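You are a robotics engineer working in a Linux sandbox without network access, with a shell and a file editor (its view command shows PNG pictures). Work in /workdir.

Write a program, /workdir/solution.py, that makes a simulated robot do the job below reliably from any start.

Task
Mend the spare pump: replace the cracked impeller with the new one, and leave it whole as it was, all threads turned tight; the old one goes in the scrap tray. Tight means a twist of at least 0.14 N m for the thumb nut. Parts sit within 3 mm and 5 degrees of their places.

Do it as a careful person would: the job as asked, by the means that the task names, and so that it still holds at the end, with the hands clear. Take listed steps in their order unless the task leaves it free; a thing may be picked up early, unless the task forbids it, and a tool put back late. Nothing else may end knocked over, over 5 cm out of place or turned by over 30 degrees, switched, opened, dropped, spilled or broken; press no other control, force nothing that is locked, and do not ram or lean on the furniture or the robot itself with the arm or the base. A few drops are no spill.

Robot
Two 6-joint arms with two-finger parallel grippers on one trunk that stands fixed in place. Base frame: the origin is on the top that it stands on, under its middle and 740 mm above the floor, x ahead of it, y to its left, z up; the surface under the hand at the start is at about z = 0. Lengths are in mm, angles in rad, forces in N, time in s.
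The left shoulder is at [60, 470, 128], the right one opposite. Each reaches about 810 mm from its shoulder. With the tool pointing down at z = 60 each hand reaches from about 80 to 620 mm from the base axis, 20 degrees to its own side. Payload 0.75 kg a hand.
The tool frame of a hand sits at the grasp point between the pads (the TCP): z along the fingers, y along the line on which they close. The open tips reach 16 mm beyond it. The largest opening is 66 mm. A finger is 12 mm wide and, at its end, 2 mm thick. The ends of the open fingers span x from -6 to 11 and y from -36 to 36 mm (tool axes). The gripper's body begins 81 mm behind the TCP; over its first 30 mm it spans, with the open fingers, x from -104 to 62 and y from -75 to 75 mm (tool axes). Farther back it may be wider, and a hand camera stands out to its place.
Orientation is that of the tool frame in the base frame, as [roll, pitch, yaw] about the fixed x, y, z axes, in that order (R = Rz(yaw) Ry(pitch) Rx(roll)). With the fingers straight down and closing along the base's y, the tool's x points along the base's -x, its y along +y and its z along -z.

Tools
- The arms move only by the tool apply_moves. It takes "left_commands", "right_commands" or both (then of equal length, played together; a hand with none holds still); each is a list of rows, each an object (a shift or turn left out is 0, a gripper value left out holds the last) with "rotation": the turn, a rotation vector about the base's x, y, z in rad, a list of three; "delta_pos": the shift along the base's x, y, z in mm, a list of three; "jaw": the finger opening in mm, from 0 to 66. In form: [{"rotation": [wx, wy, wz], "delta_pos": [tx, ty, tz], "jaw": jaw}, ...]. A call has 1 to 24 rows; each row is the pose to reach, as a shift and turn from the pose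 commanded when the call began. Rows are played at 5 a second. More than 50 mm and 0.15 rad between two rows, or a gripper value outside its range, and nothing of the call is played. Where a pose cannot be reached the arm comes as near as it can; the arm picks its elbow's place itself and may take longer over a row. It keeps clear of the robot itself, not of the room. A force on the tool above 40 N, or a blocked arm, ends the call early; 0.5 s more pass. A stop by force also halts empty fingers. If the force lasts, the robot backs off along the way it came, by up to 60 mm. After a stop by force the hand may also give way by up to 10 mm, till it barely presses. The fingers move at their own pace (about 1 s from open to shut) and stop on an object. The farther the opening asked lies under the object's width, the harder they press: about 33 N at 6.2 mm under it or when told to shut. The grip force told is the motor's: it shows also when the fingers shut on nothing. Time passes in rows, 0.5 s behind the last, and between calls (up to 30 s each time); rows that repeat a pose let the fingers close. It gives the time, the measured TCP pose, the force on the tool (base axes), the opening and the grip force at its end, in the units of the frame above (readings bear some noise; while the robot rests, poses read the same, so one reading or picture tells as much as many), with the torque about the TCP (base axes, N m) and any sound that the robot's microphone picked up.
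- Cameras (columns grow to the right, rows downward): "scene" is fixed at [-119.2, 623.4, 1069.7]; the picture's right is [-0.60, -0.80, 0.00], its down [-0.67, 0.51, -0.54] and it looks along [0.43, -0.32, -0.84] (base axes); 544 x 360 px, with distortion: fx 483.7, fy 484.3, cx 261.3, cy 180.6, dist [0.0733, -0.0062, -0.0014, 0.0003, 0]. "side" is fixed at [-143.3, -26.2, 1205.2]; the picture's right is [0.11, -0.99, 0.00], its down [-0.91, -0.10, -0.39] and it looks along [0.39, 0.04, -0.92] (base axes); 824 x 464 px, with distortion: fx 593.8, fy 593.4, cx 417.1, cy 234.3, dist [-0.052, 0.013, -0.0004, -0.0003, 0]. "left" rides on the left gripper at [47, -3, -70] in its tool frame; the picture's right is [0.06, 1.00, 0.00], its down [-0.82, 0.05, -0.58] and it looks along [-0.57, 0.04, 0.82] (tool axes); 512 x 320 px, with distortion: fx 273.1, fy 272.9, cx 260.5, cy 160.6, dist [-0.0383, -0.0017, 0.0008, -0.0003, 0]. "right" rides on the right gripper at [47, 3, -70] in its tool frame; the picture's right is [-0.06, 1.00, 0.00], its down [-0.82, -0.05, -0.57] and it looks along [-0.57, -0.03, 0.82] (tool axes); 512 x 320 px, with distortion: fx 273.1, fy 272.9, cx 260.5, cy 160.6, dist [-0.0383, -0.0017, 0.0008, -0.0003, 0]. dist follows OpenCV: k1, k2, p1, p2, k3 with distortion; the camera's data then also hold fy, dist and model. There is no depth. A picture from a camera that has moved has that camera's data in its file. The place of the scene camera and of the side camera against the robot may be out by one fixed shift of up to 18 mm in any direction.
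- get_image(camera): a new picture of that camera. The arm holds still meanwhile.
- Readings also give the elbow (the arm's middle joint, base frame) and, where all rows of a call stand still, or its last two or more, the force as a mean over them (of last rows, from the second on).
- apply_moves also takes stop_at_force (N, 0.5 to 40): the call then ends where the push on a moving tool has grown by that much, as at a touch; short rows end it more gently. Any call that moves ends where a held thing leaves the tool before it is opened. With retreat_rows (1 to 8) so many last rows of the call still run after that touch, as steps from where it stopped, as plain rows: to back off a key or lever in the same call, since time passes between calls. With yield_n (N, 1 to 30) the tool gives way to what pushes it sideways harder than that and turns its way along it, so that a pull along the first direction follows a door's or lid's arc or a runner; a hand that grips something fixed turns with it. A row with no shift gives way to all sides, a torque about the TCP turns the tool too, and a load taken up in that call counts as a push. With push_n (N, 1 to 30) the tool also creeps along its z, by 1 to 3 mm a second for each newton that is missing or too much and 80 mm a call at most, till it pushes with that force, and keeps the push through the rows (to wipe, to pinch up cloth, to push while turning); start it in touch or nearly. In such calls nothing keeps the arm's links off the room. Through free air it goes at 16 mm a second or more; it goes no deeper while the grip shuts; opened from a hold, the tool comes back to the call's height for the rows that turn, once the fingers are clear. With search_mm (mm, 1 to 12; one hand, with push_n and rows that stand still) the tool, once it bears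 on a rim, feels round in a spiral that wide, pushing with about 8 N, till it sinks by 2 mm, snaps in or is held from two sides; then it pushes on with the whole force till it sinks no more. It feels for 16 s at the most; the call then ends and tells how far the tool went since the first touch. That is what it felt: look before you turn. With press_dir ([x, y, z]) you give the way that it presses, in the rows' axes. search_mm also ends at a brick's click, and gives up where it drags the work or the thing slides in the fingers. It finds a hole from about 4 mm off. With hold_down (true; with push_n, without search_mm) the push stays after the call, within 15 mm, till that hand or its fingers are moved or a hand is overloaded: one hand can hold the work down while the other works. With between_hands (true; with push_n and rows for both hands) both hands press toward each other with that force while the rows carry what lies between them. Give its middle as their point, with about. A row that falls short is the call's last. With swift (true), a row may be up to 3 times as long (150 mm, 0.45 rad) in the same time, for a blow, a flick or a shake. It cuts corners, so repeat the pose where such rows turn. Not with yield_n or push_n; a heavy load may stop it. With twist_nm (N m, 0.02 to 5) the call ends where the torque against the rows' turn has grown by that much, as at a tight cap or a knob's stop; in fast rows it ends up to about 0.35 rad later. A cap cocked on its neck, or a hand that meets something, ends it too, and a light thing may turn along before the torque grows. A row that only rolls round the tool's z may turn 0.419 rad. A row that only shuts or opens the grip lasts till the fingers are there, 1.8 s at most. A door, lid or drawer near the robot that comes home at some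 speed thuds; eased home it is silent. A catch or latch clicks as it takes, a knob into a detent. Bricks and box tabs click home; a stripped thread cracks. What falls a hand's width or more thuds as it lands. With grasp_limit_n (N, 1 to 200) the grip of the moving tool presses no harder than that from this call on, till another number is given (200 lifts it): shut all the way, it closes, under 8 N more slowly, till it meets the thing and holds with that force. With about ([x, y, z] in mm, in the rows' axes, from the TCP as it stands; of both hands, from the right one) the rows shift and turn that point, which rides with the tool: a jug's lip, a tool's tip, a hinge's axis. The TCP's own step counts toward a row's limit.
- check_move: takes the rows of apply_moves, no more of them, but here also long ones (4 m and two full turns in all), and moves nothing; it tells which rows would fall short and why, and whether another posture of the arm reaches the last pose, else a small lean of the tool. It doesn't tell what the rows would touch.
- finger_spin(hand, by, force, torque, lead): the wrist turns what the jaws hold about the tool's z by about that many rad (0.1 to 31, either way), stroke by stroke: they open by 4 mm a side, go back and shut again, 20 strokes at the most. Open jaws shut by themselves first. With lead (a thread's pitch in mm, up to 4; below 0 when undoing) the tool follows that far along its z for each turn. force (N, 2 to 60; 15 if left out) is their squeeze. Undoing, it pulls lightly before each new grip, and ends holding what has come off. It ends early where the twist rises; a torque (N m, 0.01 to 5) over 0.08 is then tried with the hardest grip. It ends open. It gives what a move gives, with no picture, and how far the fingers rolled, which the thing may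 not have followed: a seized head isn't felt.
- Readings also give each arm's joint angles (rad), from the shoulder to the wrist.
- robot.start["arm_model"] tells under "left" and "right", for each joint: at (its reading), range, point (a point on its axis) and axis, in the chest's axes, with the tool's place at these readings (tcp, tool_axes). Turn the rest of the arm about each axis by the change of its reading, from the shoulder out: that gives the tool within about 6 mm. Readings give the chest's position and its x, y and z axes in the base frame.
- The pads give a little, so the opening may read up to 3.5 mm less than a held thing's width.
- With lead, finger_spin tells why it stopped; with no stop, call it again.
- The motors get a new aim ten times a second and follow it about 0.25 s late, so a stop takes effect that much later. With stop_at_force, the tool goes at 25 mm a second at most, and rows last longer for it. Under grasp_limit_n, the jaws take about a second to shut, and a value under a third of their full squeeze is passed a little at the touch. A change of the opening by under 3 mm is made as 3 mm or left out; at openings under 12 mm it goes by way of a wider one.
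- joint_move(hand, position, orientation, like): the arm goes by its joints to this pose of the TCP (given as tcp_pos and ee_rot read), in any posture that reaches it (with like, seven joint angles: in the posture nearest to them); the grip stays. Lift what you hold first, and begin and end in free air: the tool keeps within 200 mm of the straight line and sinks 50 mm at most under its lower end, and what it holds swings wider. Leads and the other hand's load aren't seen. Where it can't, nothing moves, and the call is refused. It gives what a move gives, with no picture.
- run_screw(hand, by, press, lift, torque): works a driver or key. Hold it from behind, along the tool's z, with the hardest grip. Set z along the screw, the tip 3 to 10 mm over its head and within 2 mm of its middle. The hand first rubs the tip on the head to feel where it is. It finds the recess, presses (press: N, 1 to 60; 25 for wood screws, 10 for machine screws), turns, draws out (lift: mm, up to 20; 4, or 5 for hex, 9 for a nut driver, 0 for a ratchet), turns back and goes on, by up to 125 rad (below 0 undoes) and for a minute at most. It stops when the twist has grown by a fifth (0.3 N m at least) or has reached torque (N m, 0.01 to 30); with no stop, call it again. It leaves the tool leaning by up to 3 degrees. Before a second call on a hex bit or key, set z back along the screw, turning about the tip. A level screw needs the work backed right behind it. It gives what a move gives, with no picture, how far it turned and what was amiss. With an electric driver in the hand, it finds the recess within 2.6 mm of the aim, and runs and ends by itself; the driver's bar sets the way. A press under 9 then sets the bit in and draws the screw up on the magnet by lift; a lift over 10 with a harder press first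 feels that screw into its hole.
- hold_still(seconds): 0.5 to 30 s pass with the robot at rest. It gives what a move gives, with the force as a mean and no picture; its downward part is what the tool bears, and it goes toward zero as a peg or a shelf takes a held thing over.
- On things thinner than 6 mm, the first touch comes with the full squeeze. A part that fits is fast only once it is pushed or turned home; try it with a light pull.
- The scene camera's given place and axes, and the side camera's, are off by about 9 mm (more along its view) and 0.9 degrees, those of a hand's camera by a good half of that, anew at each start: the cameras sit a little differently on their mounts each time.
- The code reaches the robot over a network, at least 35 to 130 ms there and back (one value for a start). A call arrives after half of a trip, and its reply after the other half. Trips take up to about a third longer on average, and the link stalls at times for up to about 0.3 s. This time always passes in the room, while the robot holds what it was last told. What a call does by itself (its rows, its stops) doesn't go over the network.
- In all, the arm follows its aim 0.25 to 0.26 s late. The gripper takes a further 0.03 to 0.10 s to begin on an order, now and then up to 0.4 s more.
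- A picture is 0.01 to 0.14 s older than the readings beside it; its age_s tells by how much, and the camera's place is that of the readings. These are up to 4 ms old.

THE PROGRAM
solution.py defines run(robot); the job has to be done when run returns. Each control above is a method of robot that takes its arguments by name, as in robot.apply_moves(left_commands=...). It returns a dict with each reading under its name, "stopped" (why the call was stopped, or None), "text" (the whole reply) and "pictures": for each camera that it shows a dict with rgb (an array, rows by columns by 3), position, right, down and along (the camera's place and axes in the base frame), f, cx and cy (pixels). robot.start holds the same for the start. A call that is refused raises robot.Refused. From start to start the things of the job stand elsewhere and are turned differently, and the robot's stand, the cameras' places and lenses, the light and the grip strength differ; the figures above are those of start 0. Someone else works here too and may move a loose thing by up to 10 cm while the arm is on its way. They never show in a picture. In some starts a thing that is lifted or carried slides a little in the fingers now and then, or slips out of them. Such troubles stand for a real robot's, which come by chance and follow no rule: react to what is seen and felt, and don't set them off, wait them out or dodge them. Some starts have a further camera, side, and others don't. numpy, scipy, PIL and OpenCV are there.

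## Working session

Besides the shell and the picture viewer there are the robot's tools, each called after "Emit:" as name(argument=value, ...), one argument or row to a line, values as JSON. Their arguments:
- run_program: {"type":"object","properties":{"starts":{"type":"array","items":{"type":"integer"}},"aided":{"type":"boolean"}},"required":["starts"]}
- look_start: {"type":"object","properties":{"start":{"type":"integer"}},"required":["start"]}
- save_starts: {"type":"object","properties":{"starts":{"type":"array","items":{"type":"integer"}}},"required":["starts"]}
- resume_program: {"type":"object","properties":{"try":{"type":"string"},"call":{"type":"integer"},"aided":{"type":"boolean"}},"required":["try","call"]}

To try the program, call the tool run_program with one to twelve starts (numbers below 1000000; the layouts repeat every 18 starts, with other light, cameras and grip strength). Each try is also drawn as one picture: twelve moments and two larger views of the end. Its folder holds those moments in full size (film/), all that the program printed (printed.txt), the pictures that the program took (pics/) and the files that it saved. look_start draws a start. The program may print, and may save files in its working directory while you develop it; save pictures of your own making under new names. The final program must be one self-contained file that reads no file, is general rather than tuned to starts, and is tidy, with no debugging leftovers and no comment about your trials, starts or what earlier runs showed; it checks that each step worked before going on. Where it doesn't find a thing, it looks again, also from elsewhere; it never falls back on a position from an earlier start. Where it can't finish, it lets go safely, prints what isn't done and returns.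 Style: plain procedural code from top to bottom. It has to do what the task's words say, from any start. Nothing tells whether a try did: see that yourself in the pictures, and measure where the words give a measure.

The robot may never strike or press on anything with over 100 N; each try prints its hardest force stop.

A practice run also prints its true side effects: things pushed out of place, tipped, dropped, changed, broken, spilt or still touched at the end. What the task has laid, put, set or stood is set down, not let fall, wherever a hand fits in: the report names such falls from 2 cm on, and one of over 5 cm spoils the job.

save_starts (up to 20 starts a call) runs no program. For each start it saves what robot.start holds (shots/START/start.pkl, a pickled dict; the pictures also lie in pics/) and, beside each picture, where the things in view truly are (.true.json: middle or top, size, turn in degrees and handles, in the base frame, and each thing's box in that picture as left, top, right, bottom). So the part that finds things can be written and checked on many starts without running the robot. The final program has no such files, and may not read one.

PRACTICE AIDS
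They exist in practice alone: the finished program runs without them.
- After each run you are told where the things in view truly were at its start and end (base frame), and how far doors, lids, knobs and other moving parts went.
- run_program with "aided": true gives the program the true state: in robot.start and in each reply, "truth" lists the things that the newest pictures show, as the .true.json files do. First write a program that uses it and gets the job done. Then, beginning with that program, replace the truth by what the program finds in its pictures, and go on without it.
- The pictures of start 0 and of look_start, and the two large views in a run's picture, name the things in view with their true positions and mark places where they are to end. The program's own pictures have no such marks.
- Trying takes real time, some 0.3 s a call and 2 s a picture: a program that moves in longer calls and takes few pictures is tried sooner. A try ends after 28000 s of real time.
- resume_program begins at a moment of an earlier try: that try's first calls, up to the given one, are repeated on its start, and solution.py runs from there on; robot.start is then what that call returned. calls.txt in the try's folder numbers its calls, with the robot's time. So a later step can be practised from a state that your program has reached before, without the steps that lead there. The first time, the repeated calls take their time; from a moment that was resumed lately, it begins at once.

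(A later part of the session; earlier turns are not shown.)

```bash
cd /workdir && cat src/60_table.py && sed -n 1,430p src/70_steps.py
```

```text
# ---------------------------------------------------------------- the table

TWISTS = np.linspace(-2.7, 2.7, 13)
CELL = 4.0
TABLE = np.stack(np.meshgrid(np.arange(-120, 640, CELL), np.arange(-400, 720, CELL), 0, indexing="ij"), -1)[:, :, 0]


def from_above(views, height=0.0):
    """Brightness, warmth and green of a level plane, as the median of the views (nan: not seen)."""
    points = (TABLE + [0, 0, height]).reshape(-1, 3)
    layers = []
    for view in views:
        uv = pixels(view, points)
        unseen = sample(view.blind, uv, 1) > 0.1
        unseen[~unseen] = hidden(points[~unseen], view.pose[:3, 3], placed(pump_shape(), S.pump) + view.held)
        layers.append(np.ma.array(sample(view.colour, uv), mask=np.tile(unseen[:, None], 3)))
    return np.ma.median(np.ma.stack(layers), 0).filled(np.nan).T.reshape((3,) + TABLE.shape[:2])


def survey(views):
    """Map the open part of the table and its bare wood, and note the tall things as posts (x, y, radius, height)."""
    bright, warm, green = from_above(views)
    typical = (warm > 0.45) & (green > 0)
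    S.wood = np.median([bright[typical], warm[typical], green[typical]], 1)
    light, warmer = bright > S.wood[0] - 0.55, warm - S.wood[1]
    pale = light & (warmer < -0.32) & (TABLE[..., 0] > 150) & (norm(TABLE - S.pump[:3, 3], axis=2) > 85)
    blobs = ndimage.label(ndimage.binary_opening(pale, iterations=1))[0]
    nearest_seen = ndimage.distance_transform_edt(np.isnan(bright), return_distances=False, return_indices=True)
    pale = np.maximum.accumulate(((blobs > 0) & (np.bincount(blobs.ravel())[blobs] > 300))[tuple(nearest_seen)])
    wood = ndimage.median_filter(light & (warmer > -0.42) & (green > -0.05) & ~pale, 3)
    behind_trunk = norm(np.maximum(TABLE, 0), axis=2) < 50
    S.open, S.room = ~pale & ~behind_trunk, CELL * ndimage.distance_transform_edt(np.pad(wood, 1))[1:-1, 1:-1]
    # The leaflet stands on its front edge and leans back, away from the robot.
    foot = TABLE[pale & ~ndimage.binary_erosion(pale, border_value=1)]
    S.posts = [(x + 0.5 * height - 20, y, 0, height) for x, y, _ in foot for height in (40, 110, 190, 270)]
    S.posts += [(x, y, 0, 600) for x, y, _ in TABLE[-1, ::5]]
    S.posts += [(0, 0, 46, 110), (0, 0, 18, 600), (-40, 0, 25, 600), (*S.shoulder, 105, 40), (*S.shoulder, 65, 200)]


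def posts(without=None):
    """Everything that stands on the table."""
    steps = np.linspace(-1, 1, 9)
    square = np.array([(x, y) for x in steps for y in steps if 1 in (abs(x), abs(y))])
    pump = [(0, 0, 58, DECK - 4), (0, 0, 26 if S.fitted else 5, 115)] + [(x, y, 10, PLATE - 4) for x, y in 66 * square]
    pump += [(*stud_pose(index)[:2, 3], 11 if "housing" in S.fitted else 3, 140) for index in range(3)]
    if "housing" in S.fitted:
        pump += [(0, 0, 36, 118), (0, 0, 13, 152), (-53, 0, 15, 113)]
    loose = [(*middle_of(name, pose)[:2], PARTS[name].radius, apply(pose, PARTS[name].hull)[:, 2].max())
             for name, pose in S.places.items() if name != without]
    tray = [(*apply(S.tray, [x, y, 0])[:2], 8, 28) for x, y in square * [62, 47] if S.tray is not None]
    return np.array(S.posts + [(*apply(S.pump, [x, y, 0])[:2], r, h) for x, y, r, h in pump] + loose + tray)


def clearance(position, twist, around, slant=0.0, opening=36):
    """How far the hand, pointing down or slanting, stays from the posts around it."""
    ahead, aside = ((around[:, :2] - position[:2]) @ turn([0, 0, outward(position) + twist])[:2, :2]).T
    least = 200.0
    for rise, back, front, half in [(*box[:3], box[3] + opening / 2) for box in FINGER_BOXES] + BODY_BOXES:
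        side = np.array([(x, z) for x in (back, front) for z in (rise, rise + 50)]) @ turn([0, 0, -slant])[:2, :2]
        out = np.array([np.maximum(side[:, 0].min() - ahead, ahead - side[:, 0].max()), np.abs(aside) - half])
        gaps = norm(np.maximum(out, 0), axis=0) + np.minimum(out.max(0), 0) - around[:, 2]
        least = np.min(gaps[around[:, 3] > position[2] + side[:, 1].min() - 4], initial=least)
    return least


def way_clearance(start, end, twist, around):
    """The least clearance of the hand on a level way, from over the start to the end."""
    way = np.linspace([*start[:2], end[2]], end, int(norm(end[:2] - start[:2]) / 40) + 2)
    return min(clearance(point, twist, around) for point in way)


def within_reach(pose, slant):
    """Whether the arm can work in an upright pose, or in that pose slanted without crowding its own shoulder."""
    pose = slanted(pose, slant)
    return ((not slant or norm(apply(pose, [0, 0, -150])[:2] - S.shoulder) > 210)
            and all(joints_for(shift(z=rise) @ pose) is not None for rise in (-10, 60)))


def best_twist(position, twists, around, slant=0.0, opening=36, back=0.0, may_lean=False):
    """The twist with the most room for the hand at a position, or this far back from it, and on the way there.

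    Returns the twist and that room. There is none out of reach, which is wider if the hand may lean.
    """
    rooms = []
    for twist in twists:
        pose = hand_at(position, twist) @ shift(back)
        room = min(25, clearance(pose[:3, 3], twist_of(pose), around, slant, opening),
                   way_clearance(S.pump[:3, 3], np.r_[pose[:2, 3], 185], twist_of(pose), around))
        near = norm(pose[:3, 3] - [*S.shoulder, 0]) < 725 if may_lean else within_reach(pose, slant)
        rooms.append(room if near else -99)
    best = np.argmax(rooms - 1.5 * np.abs(np.array(twists) - twist_of(hand())))
    return twists[best], rooms[best]


def free_spot(name, slant=0.0, elbow_room=0.0):
    """A pose of the hand for setting a part down on bare wood, near the pump and clear of everything.

    With elbow room, the place is to be about that far from the tall things.
    """
    item, around = PARTS[name], posts(name)
    for margin, back, band in ((15, 0, 150), (12, -60, 170), (5, -70, 180)):
        spots = TABLE[::3, ::3][S.room[::3, ::3] > item.radius + margin]
        spots = spots[np.abs(norm(spots[:, :2] - S.shoulder, axis=1) - 360) < band]
        spots = spots[(spots[:, 0] > back) & (spots[:, 1] < 480)]
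        spots = spots[np.array([level_at(spot) == 0 for spot in spots], bool)]
        apart = norm(spots[:, None, :2] - around[:, :2], axis=2) - around[:, 2]
        gaps = apart.min(1) - item.radius
        worth = np.minimum(gaps, 50 if name == "housing" else 42) - 0.2 * norm(spots - S.pump[:3, 3], axis=1)
        worth += np.minimum(apart[:, around[:, 3] > 70].min(1), elbow_room)
        for index in np.argsort(-worth):
            position = spots[index] + [0, 0, item.grip]
            if gaps[index] > margin:
                twist, room = best_twist(position, TWISTS, around, slant)
                if room > margin + 3:
                    return hand_at(position, twist)
    raise Failed(f"there is no free place for the {name}")


def patches(colour, inside, least):
    """Places where a colour (+1; other colours -1, not seen 0) fills an outline and ends there, the best first."""
    rim = ndimage.binary_dilation(inside, iterations=5) & ~ndimage.binary_dilation(inside, iterations=2)
    score = sum(sign * cv2.filter2D(colour.astype(np.float32), -1, mask / mask.sum(), borderType=cv2.BORDER_CONSTANT)
                for sign, mask in ((0.5, inside), (-0.5, rim)))
    peaks = (score == ndimage.maximum_filter(score, 9)) & (score > least)
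    return sorted(zip(score[peaks], map(tuple, TABLE[peaks])), reverse=True)


def tray_in(views):
    """The pose of the red tray, or None."""
    green = from_above(views, 22)[2]
    red = np.nan_to_num(np.clip((-0.07 - green) / 0.05, -1, 1))
    x, y = np.mgrid[-26:27, -26:27] * CELL
    found = []
    for yaw in np.arange(0, np.pi, np.pi / 18):
        inside = (np.abs(x * np.cos(yaw) + y * np.sin(yaw)) < 65) & (np.abs(y * np.cos(yaw) - x * np.sin(yaw)) < 50)
        found += [(score, place, yaw) for score, place in patches(red, inside, 0.65)]
    if not found:
        return None
    _, place, yaw = max(found)
    return shift(*place) @ spin(yaw)


def likeness(name, colours, wood):
    """How well colours suit the white housing, the blue impeller or the brown one, from -1 to 1."""
    bright, warm, green = np.moveaxis(colours, -1, 0)
    if name == "housing":
        votes = [(wood[1] - 0.2 - warm) / 0.1, (warm + 0.25) / 0.1, np.maximum((bright - wood[0] + 0.35) / 0.25, -0.3)]
    elif name == "new impeller":
        votes = [(-0.05 - warm) / 0.1]
    else:
        votes = [(wood[0] - bright + 3 * (wood[2] - green) - 0.1) / 0.15, (warm - 0.2) / 0.1, (green + 0.12) / 0.05]
    return np.clip(np.min(votes, 0), -1, 1).astype(np.float32)


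def blue_patches(views):
    blue = np.nan_to_num(likeness("new impeller", np.dstack(from_above(views, 8)), S.wood))
    return [place for _, place in patches(blue, np.hypot(*np.mgrid[-12:13, -12:13] * CELL) < 24, 0.55)]


# ---------------------------------------------------------------- handling a part

def travel(goal, jaw=None):
    """Go up, across and down to a pose; by way of the pump where tall things hinder the way or the wrist's turn."""
    height = OVER_ALL + (apply(S.grip, PARTS[S.held].hull)[:, 2].max() if S.held else TIP)
    start, now, twist, tall = hand()[:3, 3], twist_of(hand()), twist_of(goal), np.array(S.posts)

    def go_above(place, twist):
        go(leaned(hand_at([*place[:2], max(height, place[2])], np.clip(twist, -2.75, 2.75))))

    if norm(goal[:2, 3] - start[:2]) > 15 or abs(twist - now) > 0.4:
        if start[2] < height - 8:
            go_above(start, now)
        if abs(twist - now) > 0.4:
            if min(clearance(hand()[:3, 3], between, tall) for between in np.linspace(now, twist, 30)) < 15:
                go_above(S.pump[:3, 3], now)
            if roll(now - twist):
                raise Failed("the hand met something as it turned")
        if way_clearance(hand()[:3, 3], np.r_[goal[:2, 3], max(height, goal[2, 3])], twist, tall) < 0:
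            go_above(S.pump[:3, 3], twist)
        if goal[2, 3] < height - 8:
            go_above(goal[:3, 3], twist)
    go(goal, jaw=jaw)


def over(name, pose, twist, gap=6.0):
    """The hand over a standing part, with a gap between the part's top and the fingertips."""
    return hand_at(pose[:3, 3] + [0, 0, PARTS[name].height + gap + TIP], twist)


def grasp(name):
    """Shut the fingers. Returns whether they hold something as wide as the part."""
    S.width = set_jaw(0)
    return abs(S.width - PARTS[name].width) < 2.5


def release(name):
    S.held = None
    set_jaw(np.clip(S.width + 8, PARTS[name].jaw, 66.0))


def back_off(name):
    """Open the fingers and draw them up off a part."""
    S.held = None
    slacken()
    release(name)
    climb(PARTS[name].height - PARTS[name].grip + TIP + 16)


def close_on(name, pose, twist):
    """Come down round a standing part and grip it. Returns whether that worked."""
    line_up(over(name, pose, twist))
    if lower_to(pose[2, 3] + PARTS[name].grip) and grasp(name):
        S.held, S.grip = name, inv(hand()) @ pose
        S.grip[1, 3] = 0
        return True
    back_off(name)
    return False


def fit_grip(view):
    """Measure how the held part sits between the pads. Returns how well it shows there."""
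    pads = shift(z=10)
    shape = placed(PARTS[S.held].shape, inv(pads) @ S.grip)
    best, shown = hand() @ pads, 0.4
    for slide in (0, 4, -4, 8):
        pose, share = fit_shape(view, shape, hand() @ pads @ shift(z=slide), [0.01, 0.04, 0.08, 2.0, 0.4, 1.5],
                                reaches=(10, 6, 4, 3, 2))
        if share > shown + 0.1:
            best, shown = pose, share
    S.grip = inv(hand()) @ best @ inv(pads) @ S.grip
    return shown


def height_over(level):
    """How far the held part's underside is above a level."""
    return (hand() @ S.grip)[2, 3] - level


def feel_down(level):
    """Lower the held part in short steps till it bears on something. Returns how far above the level it then is."""
    free = np.clip(S.reply["left_force"][2], 2, 4)
    for _ in range(25):
        if climb(-np.clip(0.5 * height_over(level), 2.5, 5), 1.5) or S.reply["left_force"][2] > free + 4.5:
            break
        if height_over(level) < -12:
            break
    return height_over(level)


# ---------------------------------------------------------------- parts on the table

def tilt_of(pose):
    return np.arccos(np.clip(pose[2, 2], -1, 1))


def middle_of(name, pose):
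    """The point of the table under a part."""
    return apply(pose, [0, 0, PARTS[name].middle]) * [1, 1, 0]


def slide_on_table(view, shape, pose, reach, others):
    """The pose moved over the table to where the shape's outline meets the most contrast."""
    moved, eye = slide_onto_edges(view, shape, pose, reach, others), view.pose[:3, 3]
    moved[:3, 3] = eye + (moved[:3, 3] - eye) * (pose[2, 3] - eye[2]) / (moved[2, 3] - eye[2])
    return moved


def showing(view, name, pose, share):
    """How well a part shows in a pose: the share of its edges that are seen, or nothing where its colours are wrong."""
    def colour(points):
        uv = pixels(view, points)
        seen = sample(view.blind, uv, 1) < 0.1
        return np.median(sample(view.colour, uv)[seen], 0) if seen.mean() > 0.25 else np.full(3, np.nan)

    item = PARTS[name]
    if "impeller" in name:
        # Face down it shows little but its rim, which an upright one has too.
        disc = colour(apply(pose, rings([18], [1.5])))
        return share * (0.8 if tilt_of(pose) > 2 else 1) * (likeness(name, disc, S.wood) > 0)
    if name == "housing":
        # Its three bosses look much alike, so it is told by its outlet, where that is in view.
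        outlet = colour(apply(pose, [(-x, y, 22) for x in (48, 52, 56) for y in (-3, 0, 3)]))
        return share * (not likeness(name, outlet, S.wood) < -0.25)
    # The small parts may have faint edges on the wood, but they are yellower than anything round them,
    # and their holes are dark.
    inside, outside = (colour(apply(pose, [0, 0, item.middle]) + rings([k * item.radius], [0])) for k in (0.55, 1.8))
    eye = apply(inv(pose), view.pose[:3, 3])
    end, hole = (item.height - 1 + item.bored, item.bored) if eye[2] > 0 else (0, True)
    centre, face = (colour(apply(pose, rings([radius], [end]))) for radius in (1, 5.5))
    wrong = abs(eye[2]) > 0.35 * norm(eye) and (centre[0] < face[0] - 0.25) != hole
    return (share + 0.2 - 0.3 * wrong) * (inside[2] > max(outside[2] + 0.06, 0.13))


def fit_resting(view, name, poses, reach):
    """Fit a part that rests near one of these poses. Returns its pose and how well it shows."""
    item, others, trials = PARTS[name], placed(pump_shape(), S.pump), []
    for pose in poses:
        spot = shift(*middle_of(name, pose))
        on_end = tilt_of(pose) < 0.5 or (tilt_of(pose) > 3 and name in SMALL)
        shape = placed(item.shape if on_end else item.lying, inv(spot) @ pose)
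        for start in (spot, slide_on_table(view, shape, spot, reach, others)):
            moved, share = fit_shape(view, shape, start, [0.005, 0.005, 0.3, 5, 5, 0.2], others)
            found = moved @ inv(spot) @ pose
            trials.append((found, showing(view, name, found, share)))
    return best_of(trials)


def level_at(place):
    """The height of what lies under a place: the housing, the pump's deck or plate, the tray's floor or the table."""
    x, y, _ = apply(inv(S.pump), place)
    if np.hypot(x, y) < 57:
        return NUT_SEAT if np.hypot(x, y) < 35 and "housing" in S.fitted else DECK
    return PLATE if max(abs(x), abs(y)) < 75 else 4 if in_tray(place) else 0


def ways_to_rest(name, place, turns):
    """The poses in which a part may rest at a place."""
    item, here, poses = PARTS[name], shift(*place[:2], level_at(place)), []
    for tilt, height in [(0, item.middle), *item.tilts]:
        lying = shift(z=height) @ frame(turn([0, tilt, 0])) @ shift(z=-item.middle) @ spin(np.pi / 4)
        alike, count = (1, turns // 2) if 0 < tilt < 3 else (item.symmetry, max(turns // item.symmetry, 1))
        poses += [here @ spin(2 * np.pi * k / count / alike) @ lying for k in range(count)]
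    return poses


def gap_to_others(name, place):
    """How far a place is from the nearest other part, where that could be mistaken for this one."""
    poses = {**S.places, **{other: S.pump @ pose for other, pose in S.fitted.items()}}
    gaps = [norm(middle_of(other, pose)[:2] - place[:2]) for other, pose in poses.items() if other != name]
    return min(gaps) if name in SMALL else np.inf


def spots_round(near, radius, step):
    """Every so many cells of the open table round a point, with some spots on the pump."""
    spots = np.vstack([TABLE[::step, ::step][S.open[::step, ::step]], apply(S.pump, rings([24, 46], [0], 6))])
    return spots[norm(spots[:, :2] - near[:2], axis=1) < radius]


def likely_places(view, name, near, radius):
    """Places round a point where a picture shows the outline of a part, the best first."""
    found = []
    for spot in spots_round(near, radius, 9):
        spot[2] = level_at(spot)
        if sample(view.blind, pixels(view, [spot]), 1) < 0.1:
            reach = 24 * view.focal[0] / norm(spot - view.pose[:3, 3])
            pose, share = fit_resting(view, name, ways_to_rest(name, spot, 6), reach)
            found.append((share, middle_of(name, pose)))
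    places, least = [], 0.15 if "impeller" in name else 0.45
    for share, place in sorted(found, key=lambda entry: -entry[0]):
        new = all(norm(place - other) > PARTS[name].radius + 5 for other in places)
        if share > least and new and gap_to_others(name, place) > 15:
            places.append(place)
    return places


def likely_pose(views, name, near, radius):
    """The pose, at any tilt and height, in which a large part's silhouette best covers its colour in all the views."""
    item, random = PARTS[name], np.random.default_rng(0)
    maps = [likeness(name, view.colour, S.wood) * (1 - view.blind) for view in views]

    def covered(points):
        total = 0
        for view, image in zip(views, maps):
            silhouette = np.zeros(image.shape, np.uint8)
            for drum in np.round(8 * pixels(view, points)).astype(np.int32).reshape(-1, 24, 2):
                cv2.fillConvexPoly(silhouette, cv2.convexHull(drum), 1, shift=3)
            total += cv2.mean(image, silhouette)[0] * cv2.countNonZero(silhouette)
        return total

    def colour_round(spots, size, heights):
        points = spots[:, None] + item.radius * rings([size], heights, 12)
        return sum(sample(image, pixels(view, points), 0).mean(1) for view, image in zip(views, maps))

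    spots = np.vstack([spots_round(near, radius, 3) + [0, 0, z] for z in range(10, 170, 12)])
    spot = spots[np.argmax(colour_round(spots, 0.5, [-0.3, 0.3]) - colour_round(spots, 1.3, [0]))]
    # Try many poses there, keep the best, and vary them by less and less.
    turns, places = Rotation.random(1500, random), np.tile(spot, (1500, 1))
    for size in np.geomspace(0.25, 0.01, 20):
        turns = Rotation.from_rotvec(random.normal(0, size, places.shape)) * turns
        places = places + random.normal(0, 25 * size, places.shape)
        hulls = (item.hull - [0, 0, item.middle]) @ turns.inv().as_matrix() + places[:, None]
        best = np.repeat(np.argsort([covered(points) for points in hulls])[:-101:-1], 5)
        turns, places = turns[best], places[best]
    return frame(turns[0].as_matrix(), places[0]) @ shift(z=-item.middle)


def hinted_places(name, near):
    """Roughly where the fixed cameras show something of a part's colour that was not there at the start.

    They look twice, with the arm in two places. Near places that no other part accounts for come first.
    """
    def coloured(view):
        wood = wood_colour(view)
        strength = (view.colour[..., 2] - wood[2]) / 0.12 if name in SMALL else likeness(name, view.colour, wood)
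        return cv2.GaussianBlur(strength, (0, 0), 0.5 + PARTS[name].radius / 16)

    gains = []
    for position in (S.pump[:3, 3] + [0, 0, 235], [-40, 220, 235]):
        travel(leaned(hand_at(position, 0)))
        for camera, before in fixed_views().items():
            now = make_view(S.robot.get_image(camera=camera)["pictures"][camera])
            gain = coloured(now) - np.maximum(cv2.dilate(coloured(before), np.ones((5, 5))), 0)
            gains.append(sample(gain, pixels(now, TABLE + [0, 0, PARTS[name].height / 2]), 0))
    gain = np.max(gains, 0)
    places = TABLE[(gain == ndimage.maximum_filter(gain, 17)) & (gain > 0.5) & S.open]
    return sorted(places, key=lambda place: norm(place - near) - 8 * min(gap_to_others(name, place), 45))[:6]


def look_over(name, place):
    """Look at a place from close above. Returns whether the part is there, and notes its pose."""
    item, seen = PARTS[name], False
    for gap in [70, 25] if name in SMALL else [67 + 0.4 * item.radius]:
        position = over(name, shift(*place[:2], level_at(place)), 0, gap)[:3, 3]
        for back in item.radius - 8 + np.array([0, 0.4, 0.8]) * (gap + 40):
            twist, room = best_twist(position, TWISTS, posts(name), back=back, may_lean=True)
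            if room > 12:
                break
        if room < 3:
            break
        travel(leaned(hand_at(position, twist) @ shift(back)), 66 if gap > 50 else item.jaw)
        poses = ways_to_rest(name, place, 24) + [S.places[name]] * (name not in SMALL)
        pose, share = fit_resting(look(), name, poses, 20)
        place = middle_of(name, pose)
        seen = share > 0.6 and gap_to_others(name, place) > 15
        if not seen:
            break
        S.places[name] = pose
    return seen


def search(name, centre, height, radius):
    """Look for a part round a point, from several sides. Returns whether it was found, and notes its pose."""
    views = []
    for twist in (0.0, 2.1, -2.1):
        eye = viewpoint(centre, outward(centre) + twist, height)
        room = way_clearance(S.pump[:3, 3], eye[:3, 3], twist_of(eye), np.array(S.posts))
        if 200 < norm(eye[:2, 3] - S.shoulder) < 640 and room > 15:
            travel(leaned(eye), 66)
            views.append(look())
            if any(look_over(name, place) for place in likely_places(views[-1], name, centre, radius)[:2]):
                return True
    if name in SMALL or len(views) < 2 or not len(spots_round(centre, radius, 3)):
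        return False
    # A large part may also lean on something, or hang on a stud.
    pose = likely_pose(views, name, centre, radius)
    poses = [pose @ spin(k * np.pi / 12) for k in range(6 if "impeller" in name else 1)]
    fits = sorted((fit_resting(view, name, poses, 6) for view in views), key=lambda trial: -trial[1])
    found = fits[1][1] > 0.52 and apply(pose, PARTS[name].hull)[:, 2].min() > -8
    if found:
        S.places[name] = fits[0][0]
    return found


def locate(name):
    """Find a loose part: where it was last, where the fixed cameras hint at it, or anywhere round the pump."""
    S.correction, last = frame(), middle_of(name, S.places[name])
    if look_over(name, last):
        return
    item = PARTS[name]
    areas = [(place, 175 + item.height, 60 + item.radius) for place in hinted_places(name, last)]
    areas += [(last, 200 + 0.7 * item.height, 150), (S.pump[:3, 3], 290, 330)]
    if not any(search(name, *area) for area in areas):
        raise Failed(f"the {name} was not found")


def twists_for(name, pose):
    """The twists of the wrist with which a standing part may be gripped."""
    if PARTS[name].symmetry > 4:
        return TWISTS
    if name == "housing":
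        low, high = sweep(name)
        twists = heading(inv(S.pump) @ pose) + outward(S.pump[:3, 3]) + np.linspace(low + 0.2, high - 0.2, 13)
    else:
        twists = heading(pose) + np.arange(4) * np.pi / 2
    return [twist for twist in wrap(twists - outward(pose[:3, 3])) if abs(twist) < 2.75]


def set_down(goal):
    """Bring the held part over a pose of the hand and lower it. Returns whether it came to bear there."""
    level = (goal @ S.grip)[2, 3]
    travel(shift(z=34) @ goal)
    go(shift(z=10) @ goal, 10)
    return feel_down(level) < 6


def hold_on(name, pose):
    """Where the TCP of an upright hand belongs for the pads to take a fallen part, and the opening to come with."""
    opening, points = next(hold[1:] for hold in PARTS[name].holds if tilt_of(pose) <= hold[0])
    x, y, z = max(apply(pose, points), key=lambda point: point[2])
    return np.array([x, y, max(z, level_at([x, y, 0]) + 10.3) + 10]), opening


def way_to_shift(name):
    """How to grip a part that has fallen over, stands too near to something or is too far for an upright hand.

    Returns the room for the hand, its twist, the slants for taking and for leaving the part, and the slant that is to
    have room where it is left. Swinging the slant turns the part toward upright; else it is only carried.
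    """
    pose, around, ways = S.places[name], posts(name), []
    (position, opening), tilt = hold_on(name, pose), tilt_of(pose)
    part = min(tilt / (SLANTS[0] - SLANTS[1]), 1)
    along = np.clip(wrap(np.arctan2(pose[1, 2], pose[0, 2]) - outward(position) + [np.pi, 0]), -2.75, 2.75)
    carrying = along if 0.5 < tilt < 3 and name not in SMALL else np.linspace(-2.7, 2.7, 25)
    for slant, other, lengthwise in zip(SLANTS, SLANTS[::-1], along):
        if tilt > ASKEW:
            twists = TWISTS if tilt > 3 else [lengthwise]
            twist, room = best_twist(position, twists, around, part * slant, opening)
            worth = room + 60 * (room > 8) - 2 * abs(twist)
            ways.append((worth, room, twist, part * slant, part * other, part * other))
            twist, room = best_twist(position, twists, around, 0, opening)
            ways.append((room + 30 * (room > 8), room, twist, 0, 0, slant))
        for share in (0.5, 1):
            twist, room = best_twist(position, carrying, around, share * slant, opening)
            ways.append((room - 4 * share, room, twist) + (share * slant,) * 3)
    return max(ways)[1:]


def put_right(name):
    """Take a part to a free place, and turn it toward upright on the way if there is room for that."""
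    item, seen = PARTS[name], S.places[name]
    for _ in range(2):
        pose = S.places[name] = seen
        room, twist, slant, other, room_for = way_to_shift(name)
        if room < -15:
            raise Failed(f"there is no room to grip the {name}")
        position, opening = hold_on(name, pose)
        travel(slanted(hand_at(position, twist), slant) @ shift(z=-35), opening)
        view = look()
        seen, share = fit_resting(view, name, [pose], 16)
        if share > 0.5:
            pose = seen
            break
        seen, share = fit_resting(view, name, ways_to_rest(name, middle_of(name, pose), 24), 16)
        if share < 0.6:
            break
    goal = slanted(hand_at(hold_on(name, pose)[0], twist), slant)
    line_up(goal @ shift(z=-25), 10, 1.0)
    for left in (12, 5, 2):
        if move(goal @ shift(z=-left), 4, stop_at_force=10):
            break
    S.width = set_jaw(0)
    if S.width > 8:
        S.held, S.grip = name, inv(hand()) @ pose
        climb(4)
        draw_back(35)
        spot = slanted(free_spot(name, room_for, 120), other)
        points = apply(spot @ S.grip, item.hull)
        set_down(shift(*spot[:2, 3] - points[:, :2].mean(0), -points[:, 2].min()) @ spot)
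        S.places[name] = hand() @ S.grip
    S.held = None
    slacken()
    release(name)
    draw_back(35)


def fetch(name):
    """Pick a part up from the table; after a miss, with the hand turned another way."""
    missed = []
    for _ in range(10):
        locate(name)
        pose = S.places[name]
        twists = twists_for(name, pose)
        twists = [twist for twist in twists if all(abs(twist - other) > 0.5 for other in missed[-3:])] or twists
        twist, room = best_twist(apply(pose, [0, 0, PARTS[name].grip]), twists, posts(name))
        if tilt_of(pose) > ASKEW or room < (4 if name in SMALL else -12):
            put_right(name)
            continue
        travel(over(name, pose, twist, 12), PARTS[name].jaw)
        pose, share = fit_resting(look(), name, [pose], 10)
        if share > 0.55 and close_on(name, pose, twist):
            del S.places[name]
            climb(max(25, PARTS[name].entry + 10))
            return
        missed.append(twist)
    raise Failed(f"the {name} could not be picked up")


def park():
    """Set the held part down on a free place."""
    name, S.correction = S.held, frame()
    for _ in range(4):
        spot = free_spot(name)
        if set_down(shift(*spot[:2, 3]) @ spin(heading(spot @ S.grip)) @ inv(S.grip)):
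            break
        S.posts.append((*spot[:2, 3], 20, 20))
    else:
        raise Failed(f"the {name} could not be set down")
```

View /workdir/runs/097_start4013/film.png

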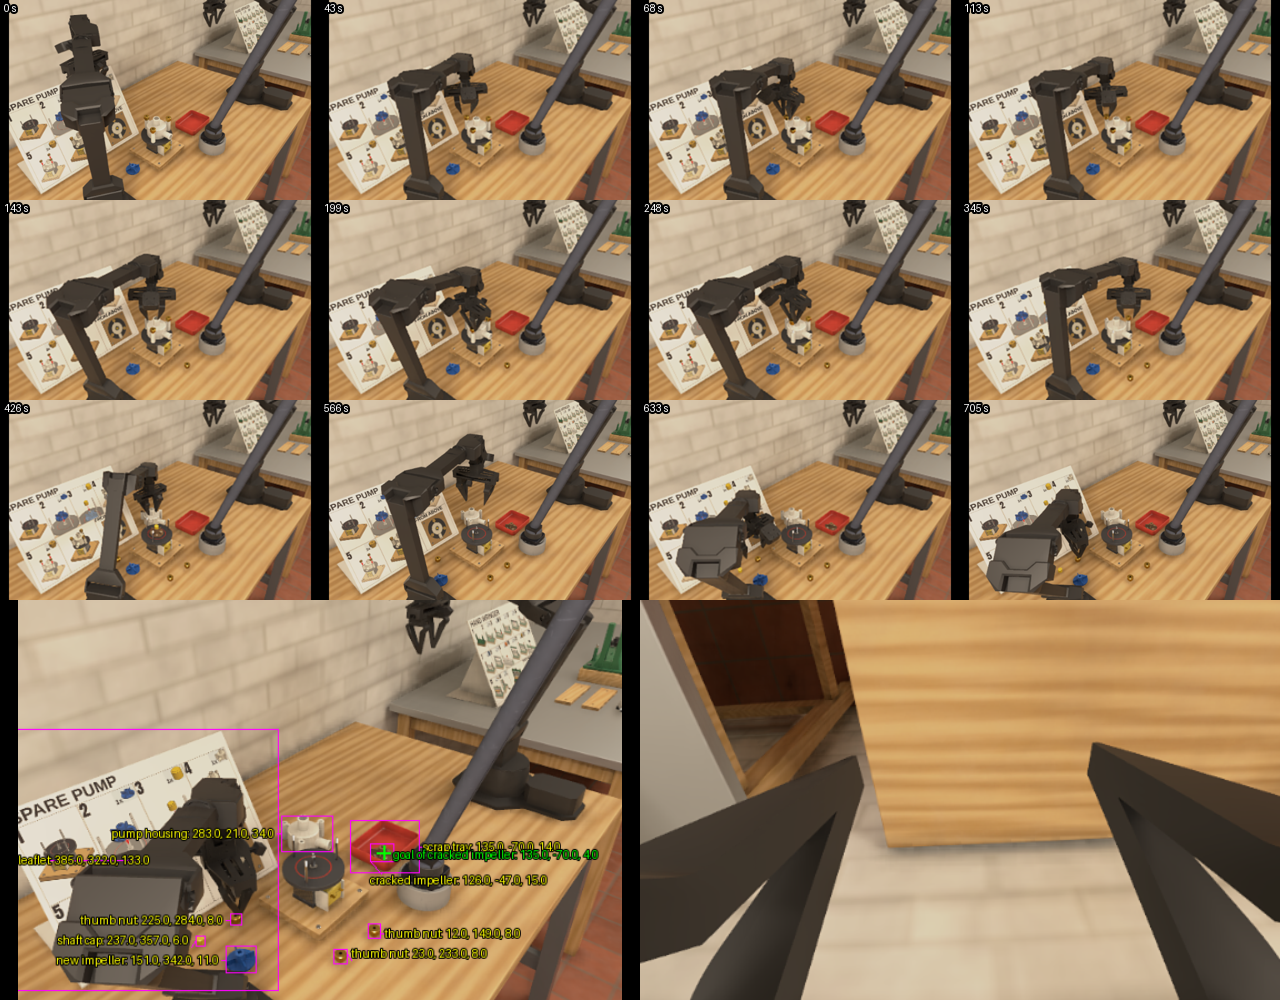

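```bash
cd /workdir && sed -n 430,871p src/70_steps.py
```

```text
        raise Failed(f"the {name} could not be set down")
    pose = hand() @ S.grip
    S.places[name] = shift(*pose[:2, 3]) @ spin(heading(pose))
    back_off(name)
    pose, share = fit_resting(look(), name, [S.places[name]], 12)
    if share > 0.55:
        S.places[name] = pose


def in_tray(place):
    return S.tray is not None and np.all(np.abs(apply(inv(S.tray), place)[:2]) < [50, 35])


def find_tray():
    """Find the tray anew, from over its last place and then from over the pump."""
    S.correction, views = frame(), []
    for centre in [S.pump[:3, 3]] if S.tray is None else [(S.tray[:3, 3] + S.pump[:3, 3]) / 2, S.pump[:3, 3]]:
        for twist in (twist_of(hand()), 2.4, 0.8, -0.8, -2.4):
            position = centre + [0, 0, 250]
            if clearance(position, twist, np.array(S.posts)) > 15:
                travel(leaned(hand_at(position, np.clip(twist, -2.7, 2.7))))
                views.append(look())
                tray = tray_in(views)
                if tray is not None:
                    S.tray = tray
                    return
    raise Failed("the scrap tray was not found")


def scrap(name):
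    """Take the old impeller off the shaft, or up from where it fell, and set it down in the tray.

    Returns whether it lies there.
    """
    find_tray()
    pull_off(name) if name in S.fitted else fetch(name)
    S.correction = frame()
    toward = apply(inv(S.tray), [*S.shoulder, 0])
    place = apply(S.tray, [*np.clip(toward[:2] / 20, [-20, -6], [20, 6]), 4 + PARTS[name].grip])
    goal = leaned(hand_at(place, best_twist(place, TWISTS, posts(), may_lean=True)[0]))
    travel(leaned(shift(z=40) @ goal))
    if feel_down(4) > 14:
        raise Failed("the old impeller met something over the tray")
    pose = hand() @ S.grip
    S.places[name] = shift(*pose[:2, 3], 4) @ spin(heading(pose))
    slacken()
    release(name)
    go(leaned(shift(z=60) @ goal), 10)
    pose, share = fit_resting(look(), name, ways_to_rest(name, pose[:3, 3], 24), 15)
    if share > 0.5:
        S.places[name] = pose
    find_tray()
    return in_tray(S.places[name][:3, 3])


# ---------------------------------------------------------------- parts on the pump

def seat_of(name):
    return S.pump @ S.seats[name]


def sweep(name):
    """The widest range of twists through which the hand can turn as it holds a part on its seat."""
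    twists = np.linspace(-2.7, 2.7, 55)
    position = apply(seat_of(name), [0, 0, PARTS[name].grip])
    runs = ndimage.label([clearance(position, twist, np.array(S.posts)) > 12 for twist in twists])[0]
    if not runs.any():
        raise Failed(f"there is no room to turn the {name}")
    free = twists[runs == 1 + np.bincount(runs)[1:].argmax()]
    return free[0], free[-1]


def on_seat(name):
    """Look at a part's place on the pump. Returns how far over its seat it sits, or None if it is not there."""
    item, view, others = PARTS[name], sight_pump(), placed(pump_shape(name), S.pump)
    # Upright first; a part that is only just on may sit askew.
    for tilt, aside, highest, reach in ((0.005, 0.2, item.rest + 5, 6), (0.1, 1.0, item.entry + 3, 14)):
        slack, reaches = [tilt, tilt, 0.1, aside, aside, 4], np.geomspace(reach, 2, reach // 4 + 3)
        pose, share = best_of(fit_shape(view, item.shape, seat_of(name) @ shift(z=rise), slack, others, reaches)
                              for rise in np.arange(0, highest, 3))
        if showing(view, name, pose, share) > 0.55:
            rise = pose[2, 3] - seat_of(name)[2, 3]
            S.fitted[name] = shift(z=rise) @ S.seats[name]
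            return rise
    S.fitted.pop(name, None)
    return None


def grip_on_pump(name, twist):
    """Grip a part that sits on the pump."""
    S.correction, pose = S.at_pump, S.pump @ S.fitted[name]
    for _ in range(3):
        travel(over(name, pose, twist, 10), PARTS[name].jaw)
        sight_pump()
        if close_on(name, pose, twist):
            return
    raise Failed(f"the {name} could not be gripped")


def comes_off():
    """Pull the held nut straight up, lightly. Returns whether it followed."""
    slacken()
    start = hand()[2, 3]
    stopped = climb(14, 1.5, stop_at_force=15)
    return not stopped and hand()[2, 3] - start > 4.5 and S.reply["left_force"][2] > -10


def stroke(name, twist, **options):
    """Turn a gripped nut along its thread to this twist of the wrist. Returns why it was stopped, or None."""
    before, S.held = twist_of(hand()), None
    height = hand()[2, 3] + PITCH * (twist - before) / (2 * np.pi)
    stopped = roll(before - twist, hand_at([*seat_of(name)[:2, 3], height], 0), **options)
    rise = S.fitted[name][2, 3] - NUT_SEAT + PITCH * (twist_of(hand()) - before) / (2 * np.pi)
    S.fitted[name] = shift(z=np.clip(rise, 0, THREAD)) @ S.seats[name]
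    return stopped


def regrip(name, twist):
    """Let go of a nut, turn the wrist back and grip it anew."""
    release(name)
    goal = hand_at(apply(S.pump @ S.fitted[name], [0, 0, PARTS[name].grip]), 0)
    if not roll(twist_of(hand()) - twist, goal):
        S.sag = np.clip((S.sag + S.aim - S.joints) / 2, -0.025, 0.025)
        error = hand()[:3, 3] - goal[:3, 3]
        if norm(error[:2]) < 3.5 and abs(error[2]) < 4.5 and grasp(name):
            return
    back_off(name)
    grip_on_pump(name, twist)


def unscrew(name):
    """Turn a nut off its stud."""
    low, high = sweep(name)
    grip_on_pump(name, low)
    for _ in range(int(14 * 2 * np.pi / (high - low))):
        stroke(name, high)
        if S.fitted[name][2, 3] > NUT_SEAT + THREAD - 0.3:
            S.held, S.grip = name, inv(hand_down([0, 0, hand()[2, 3] - (S.pump @ S.fitted[name])[2, 3]], 0))
            if comes_off():
                del S.fitted[name]
                climb(25)
                return fit_grip(look())
            slacken()
        regrip(name, low)
    raise Failed(f"the {name} does not come off")


def note_shaft():
    """Take the turn of the square shaft from the vanes of the old impeller."""
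    name, S.correction = "old impeller", S.at_pump
    for twist in (twist_of(hand()), 0.9, 0):
        travel(over(name, seat_of(name), twist, 20))
        view, slack = sight_pump(), [0.005, 0.005, 0.3, 0.5, 0.5, 0.5]
        pose, share = best_of(fit_shape(view, PARTS[name].shape, seat_of(name) @ spin(yaw), slack)
                              for yaw in np.arange(6) * np.pi / 12)
        if share > 0.5:
            seat = S.seats[name] @ spin(heading(inv(seat_of(name)) @ pose))
            S.seats[name] = S.seats["new impeller"] = S.fitted[name] = seat
            return
    raise Failed("the old impeller does not show on the shaft")


def shaft_twist(name):
    """The twist with which to work on the pump's axis; on an impeller the fingers come down over two vanes."""
    twists = twists_for(name, seat_of(name)) if "impeller" in name else [0.9]
    return min(twists, key=lambda twist: abs(twist - 0.9))


def pull_off(name):
    """Lift the housing off its studs, or pull the cap or the impeller off the shaft."""
    item = PARTS[name]
    if name == "old impeller" and "new impeller" not in S.seats:
        note_shaft()
    grip_on_pump(name, shaft_twist(name))
    for _ in range(8):
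        rise = height_over(seat_of(name)[2, 3])
        if rise > item.entry + 6:
            del S.fitted[name]
            return fit_grip(look())
        climb(max(item.entry + 12 - rise, 15), 3, stop_at_force=20 if name == "housing" else 38)
    raise Failed(f"the {name} does not come off")


def over_seat(name, twist, height):
    """The pose of the hand, nearest to this twist, in which the held part is so high over its seat."""
    symmetry = PARTS[name].symmetry
    poses = [seat_of(name) @ spin(2 * np.pi * k / symmetry) @ shift(z=height) @ inv(S.grip) for k in range(symmetry)]
    return min(poses, key=lambda pose: abs(twist_of(pose) - twist))


def wiggle():
    """Circle and twist the held part a little under a light push, so that it slips off an edge it has caught on."""
    rows = []
    for part in np.arange(1, 25) / 24:
        size, angle = min(1, 4 * part, 6 * (1 - part)), 2 * np.pi * part
        rows.append({"delta_pos": [3.5 * size * np.cos(3 * angle), 3.5 * size * np.sin(3 * angle), 0],
                     "rotation": [0, 0, 0.04 * size * np.sin(2 * angle)]})
    command(rows, push_n=3)


def sink(name):
    """Lower the held part onto its seat. Returns how far it stays over the place where a light push should leave it."""
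    level = seat_of(name)[2, 3] + PARTS[name].rest
    if feel_down(level) > 0.8:
        fit_grip(look())
    return height_over(level)


def insert(name, twist, search=False):
    """Bring the held part onto its studs or shaft, as far as a light push takes it."""
    item, seat, S.correction = PARTS[name], seat_of(name)[:3, 3], S.at_pump
    for _ in range(4):
        travel(over_seat(name, twist, item.entry + 14))
        for _ in range(2):
            if fit_grip(look() if name == "housing" else sight_pump()) < 0.55:
                raise Failed(f"the {name} does not show upright between the fingers")
            line_up(over_seat(name, twist, item.entry + 7), item.grip, 0.4)
        gap = sink(name)
        for _ in range(3 if name == "housing" else 1):
            if search or gap > 0.8:
                wiggle() if name == "housing" else command([{}] * 4, push_n=min(item.push, 15), search_mm=4)
                gap = sink(name)
        if gap < 1.8 and norm((hand() @ S.grip)[:2, 3] - seat[:2]) < 4 + 0.1 * item.radius:
            S.fitted[name] = shift(z=max(gap + item.rest, 0)) @ S.seats[name]
            return
        climb(item.entry + 14 - height_over(seat[2]), 4, stop_at_force=25)
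    raise Failed(f"the {name} does not go on")


def press(force):
    """Push the held part down in short steps till it bears this force, or the cap snaps on.

    The hand gives way sideways but is kept upright, as the soft joints would tilt it and prise the cap off.
    """
    for _ in range(40):
        x, y, z = S.reply["left_force"]
        goal = hand()[:3, 3] + [0.15 * x, 0.15 * y, -np.clip((force - z) / 4, 1, 3)]
        if z > force or (S.held == "cap" and S.snapped) or move(hand_down(goal, hand_yaw(hand())), 2):
            return


def push_on(name):
    """Put the impeller, the cap or the housing on the pump. Returns whether it is home."""
    item, again = PARTS[name], name in S.fitted
    if again and S.fitted[name][2, 3] < item.seat[2, 3] + item.rest:
        grip_on_pump(name, shaft_twist(name))
    else:
        pull_off(name) if again else fetch(name)
        insert(name, shaft_twist(name))
    press(item.push * (1.3 if again else 1))
    S.fitted[name] = S.seats[name]
    back_off(name)
    rise = on_seat(name)
    if rise is None:
        find_again(name)
    return rise is not None and rise < 1.5 and (S.snapped or name != "cap")


def start_thread(name):
    """Put a nut on its stud and turn it till it no longer lifts off."""
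    (low, high), rise = sweep(name), THREAD
    if name in S.fitted:
        rise = min(S.fitted[name][2, 3] - NUT_SEAT, THREAD)
        grip_on_pump(name, high)
        feel_down(NUT_SEAT + rise)
    else:
        fetch(name)
        insert(name, high - 0.06)
    for _ in range(4):
        roll(twist_of(hand()) - low, twist_nm=0.15)
        if not comes_off():
            S.fitted[name] = shift(z=max(rise - PITCH * (high - low) / (2 * np.pi), 0)) @ S.seats[name]
            return back_off(name)
        del S.fitted[name]
        rise = THREAD
        insert(name, high - 0.06, search=True)
    raise Failed(f"the {name} does not take the thread")


def twist_felt():
    return S.reply["left_ft_torque"][2]


def turn_left(name):
    """How far a nut is reckoned to have to turn till it is less than a turn over its seat."""
    return (S.fitted[name][2, 3] - NUT_SEAT - 0.6) * 2 * np.pi / PITCH


def run_down(name):
    """Spin a nut down in whole strokes, till it is near its seat or the twist rises."""
    low, high = sweep(name)
    grip_on_pump(name, high)
    while not stroke(name, max(low, high - turn_left(name)), twist_nm=0.22):
        S.idle.append(twist_felt())
        if turn_left(name) < 0.5:
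            break
        regrip(name, high)
    back_off(name)


def tighten(name):
    """Turn a nut in short steps. Returns whether the twist, less the wrist's own friction, came well over the mark."""
    low, high = sweep(name)
    grip_on_pump(name, high)
    idle, felt, strained = max(np.median(S.idle or [0]), 0), [0, 0, 0], 0
    while twist_of(hand()) > low + 0.25 and np.mean(felt[-3:]) < TIGHT and strained < 16 and S.opening > S.width - 1.2:
        stroke(name, twist_of(hand()) - (0.2 if felt[-1] < 0.06 else 0.06 if felt[-1] < 0.16 else 0.02))
        felt.append(twist_felt() - idle)
        strained += felt[-1] > 0.12
    back_off(name)
    return np.mean(felt[-3:]) >= TIGHT or (strained == 16 and np.mean(felt[-8:]) > 0.165)


def screw_on(name):
    """Put a nut on its stud, run it down and turn it tight. Returns whether it shows to be home."""
    start_thread(name)
    for _ in range(8):
        if turn_left(name) > 2:
            run_down(name)
        if tighten(name):
            break
    else:
        raise Failed(f"the {name} does not turn tight")
    rise = on_seat(name)
    if rise is None:
        find_again(name)
    elif rise > 2:
        raise Failed(f"the {name} is tight but not down on the housing")
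    return rise is not None


# ---------------------------------------------------------------- the job

def find_again(name):
    """See where a part that has left the fingers came to rest: on its seat or on the table."""
    lost = middle_of(name, hand() @ S.grip)
    S.fitted.pop(name, None)
    S.places[name] = shift(*lost)
    back_off(name)
    if name != "housing" and norm(lost[:2] - seat_of(name)[:2, 3]) < 15 and on_seat(name) is not None:
        del S.places[name]
    else:
        locate(name)


def take_off(name):
    """Take a part off its seat, or from where it fell on the pump, and set it down. Returns whether it is off."""
    if name in S.fitted:
        unscrew(name) if name in NUTS else pull_off(name)
    elif name == "housing" or S.places[name][2, 3] > DECK / 2:
        fetch(name)
    if S.held:
        park()
    return name not in S.fitted


def let_go():
    """Get the hand empty and clear: set down what it carries, open it on what is fitted, or find what it has lost."""
    if S.held and has_slipped():
        find_again(S.held)
    elif S.held and S.held not in S.fitted:
        climb(20, stop_at_force=25)
        park()
    else:
        back_off(S.held or NUTS[0])


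def see_through(step, name):
    """Do a step till it has worked, beginning afresh where the part slips or anything else goes wrong."""
    setbacks = 0
    for attempt in range(10):
        try:
            if attempt:
                let_go()
            if step(name):
                return
        except Failed as trouble:
            setbacks += not isinstance(trouble, Slipped)
            if setbacks == 3:
                raise
    raise Failed(f"the {name} does not end up where it belongs")


def close_up(name):
    """Put the housing on; where that has knocked the cap loose, take it off again and press the cap home first."""
    if not S.snapped:
        take_off(name)
        see_through(push_on, "cap")
    return push_on(name) and S.snapped


def look_round():
    """Find the pump, the tray and the new impeller, and keep a place free for the housing."""
    views = find_pump(S.robot.start)
    survey(views)
    S.tray = tray_in(views)
    if S.tray is None:
        find_tray()
    blue = blue_patches(views)
    S.places["new impeller"] = shift(*blue[0]) if blue else S.pump
    if not blue:
        locate("new impeller")
    S.places["housing"] = shift(*free_spot("housing")[:2, 3])


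def withdraw():
    """Take the hand up and back to where it started."""
    S.correction = frame()
    travel(leaned(hand_at(S.pump[:3, 3] + [0, 0, 300], 0)))
    go(leaned(hand_at(S.robot.start["left_tcp_pos"], 0)))


def run(robot):
    steps = [(take_off, name, f"take the {name} off") for name in (*NUTS, "housing", "cap")]
    steps += [(scrap, "old impeller", "set the old impeller down in the scrap tray")]
    steps += [(push_on, name, f"put the {name} on") for name in ("new impeller", "cap")]
    steps += [(close_up, "housing", "put the housing on")]
    steps += [(screw_on, name, f"turn the {name} tight") for name in NUTS]
    undone = [text for _, _, text in steps]
    try:
        begin(robot)
        look_round()
        for step, name, text in steps:
            try:
                see_through(step, name)
                undone.remove(text)
            except Failed as trouble:
                # The work can go on without a lost nut or the old impeller, but not without the other parts.
                if name in S.fitted or name not in (*NUTS, "old impeller"):
                    raise
                print(f"Could not {text}: {trouble}.")
                let_go()
        withdraw()
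    except Exception as trouble:
        print(f"Stopped: {trouble}.")
        try:
            let_go()
            climb(40, stop_at_force=20)
        except Exception as trouble:
            print(f"The hand could not get clear: {trouble}.")
    print(f"Not done: {'; '.join(undone)}." if undone else
          "Done: the new impeller is in, the pump is closed and tight, and the old impeller is in the tray.")
```

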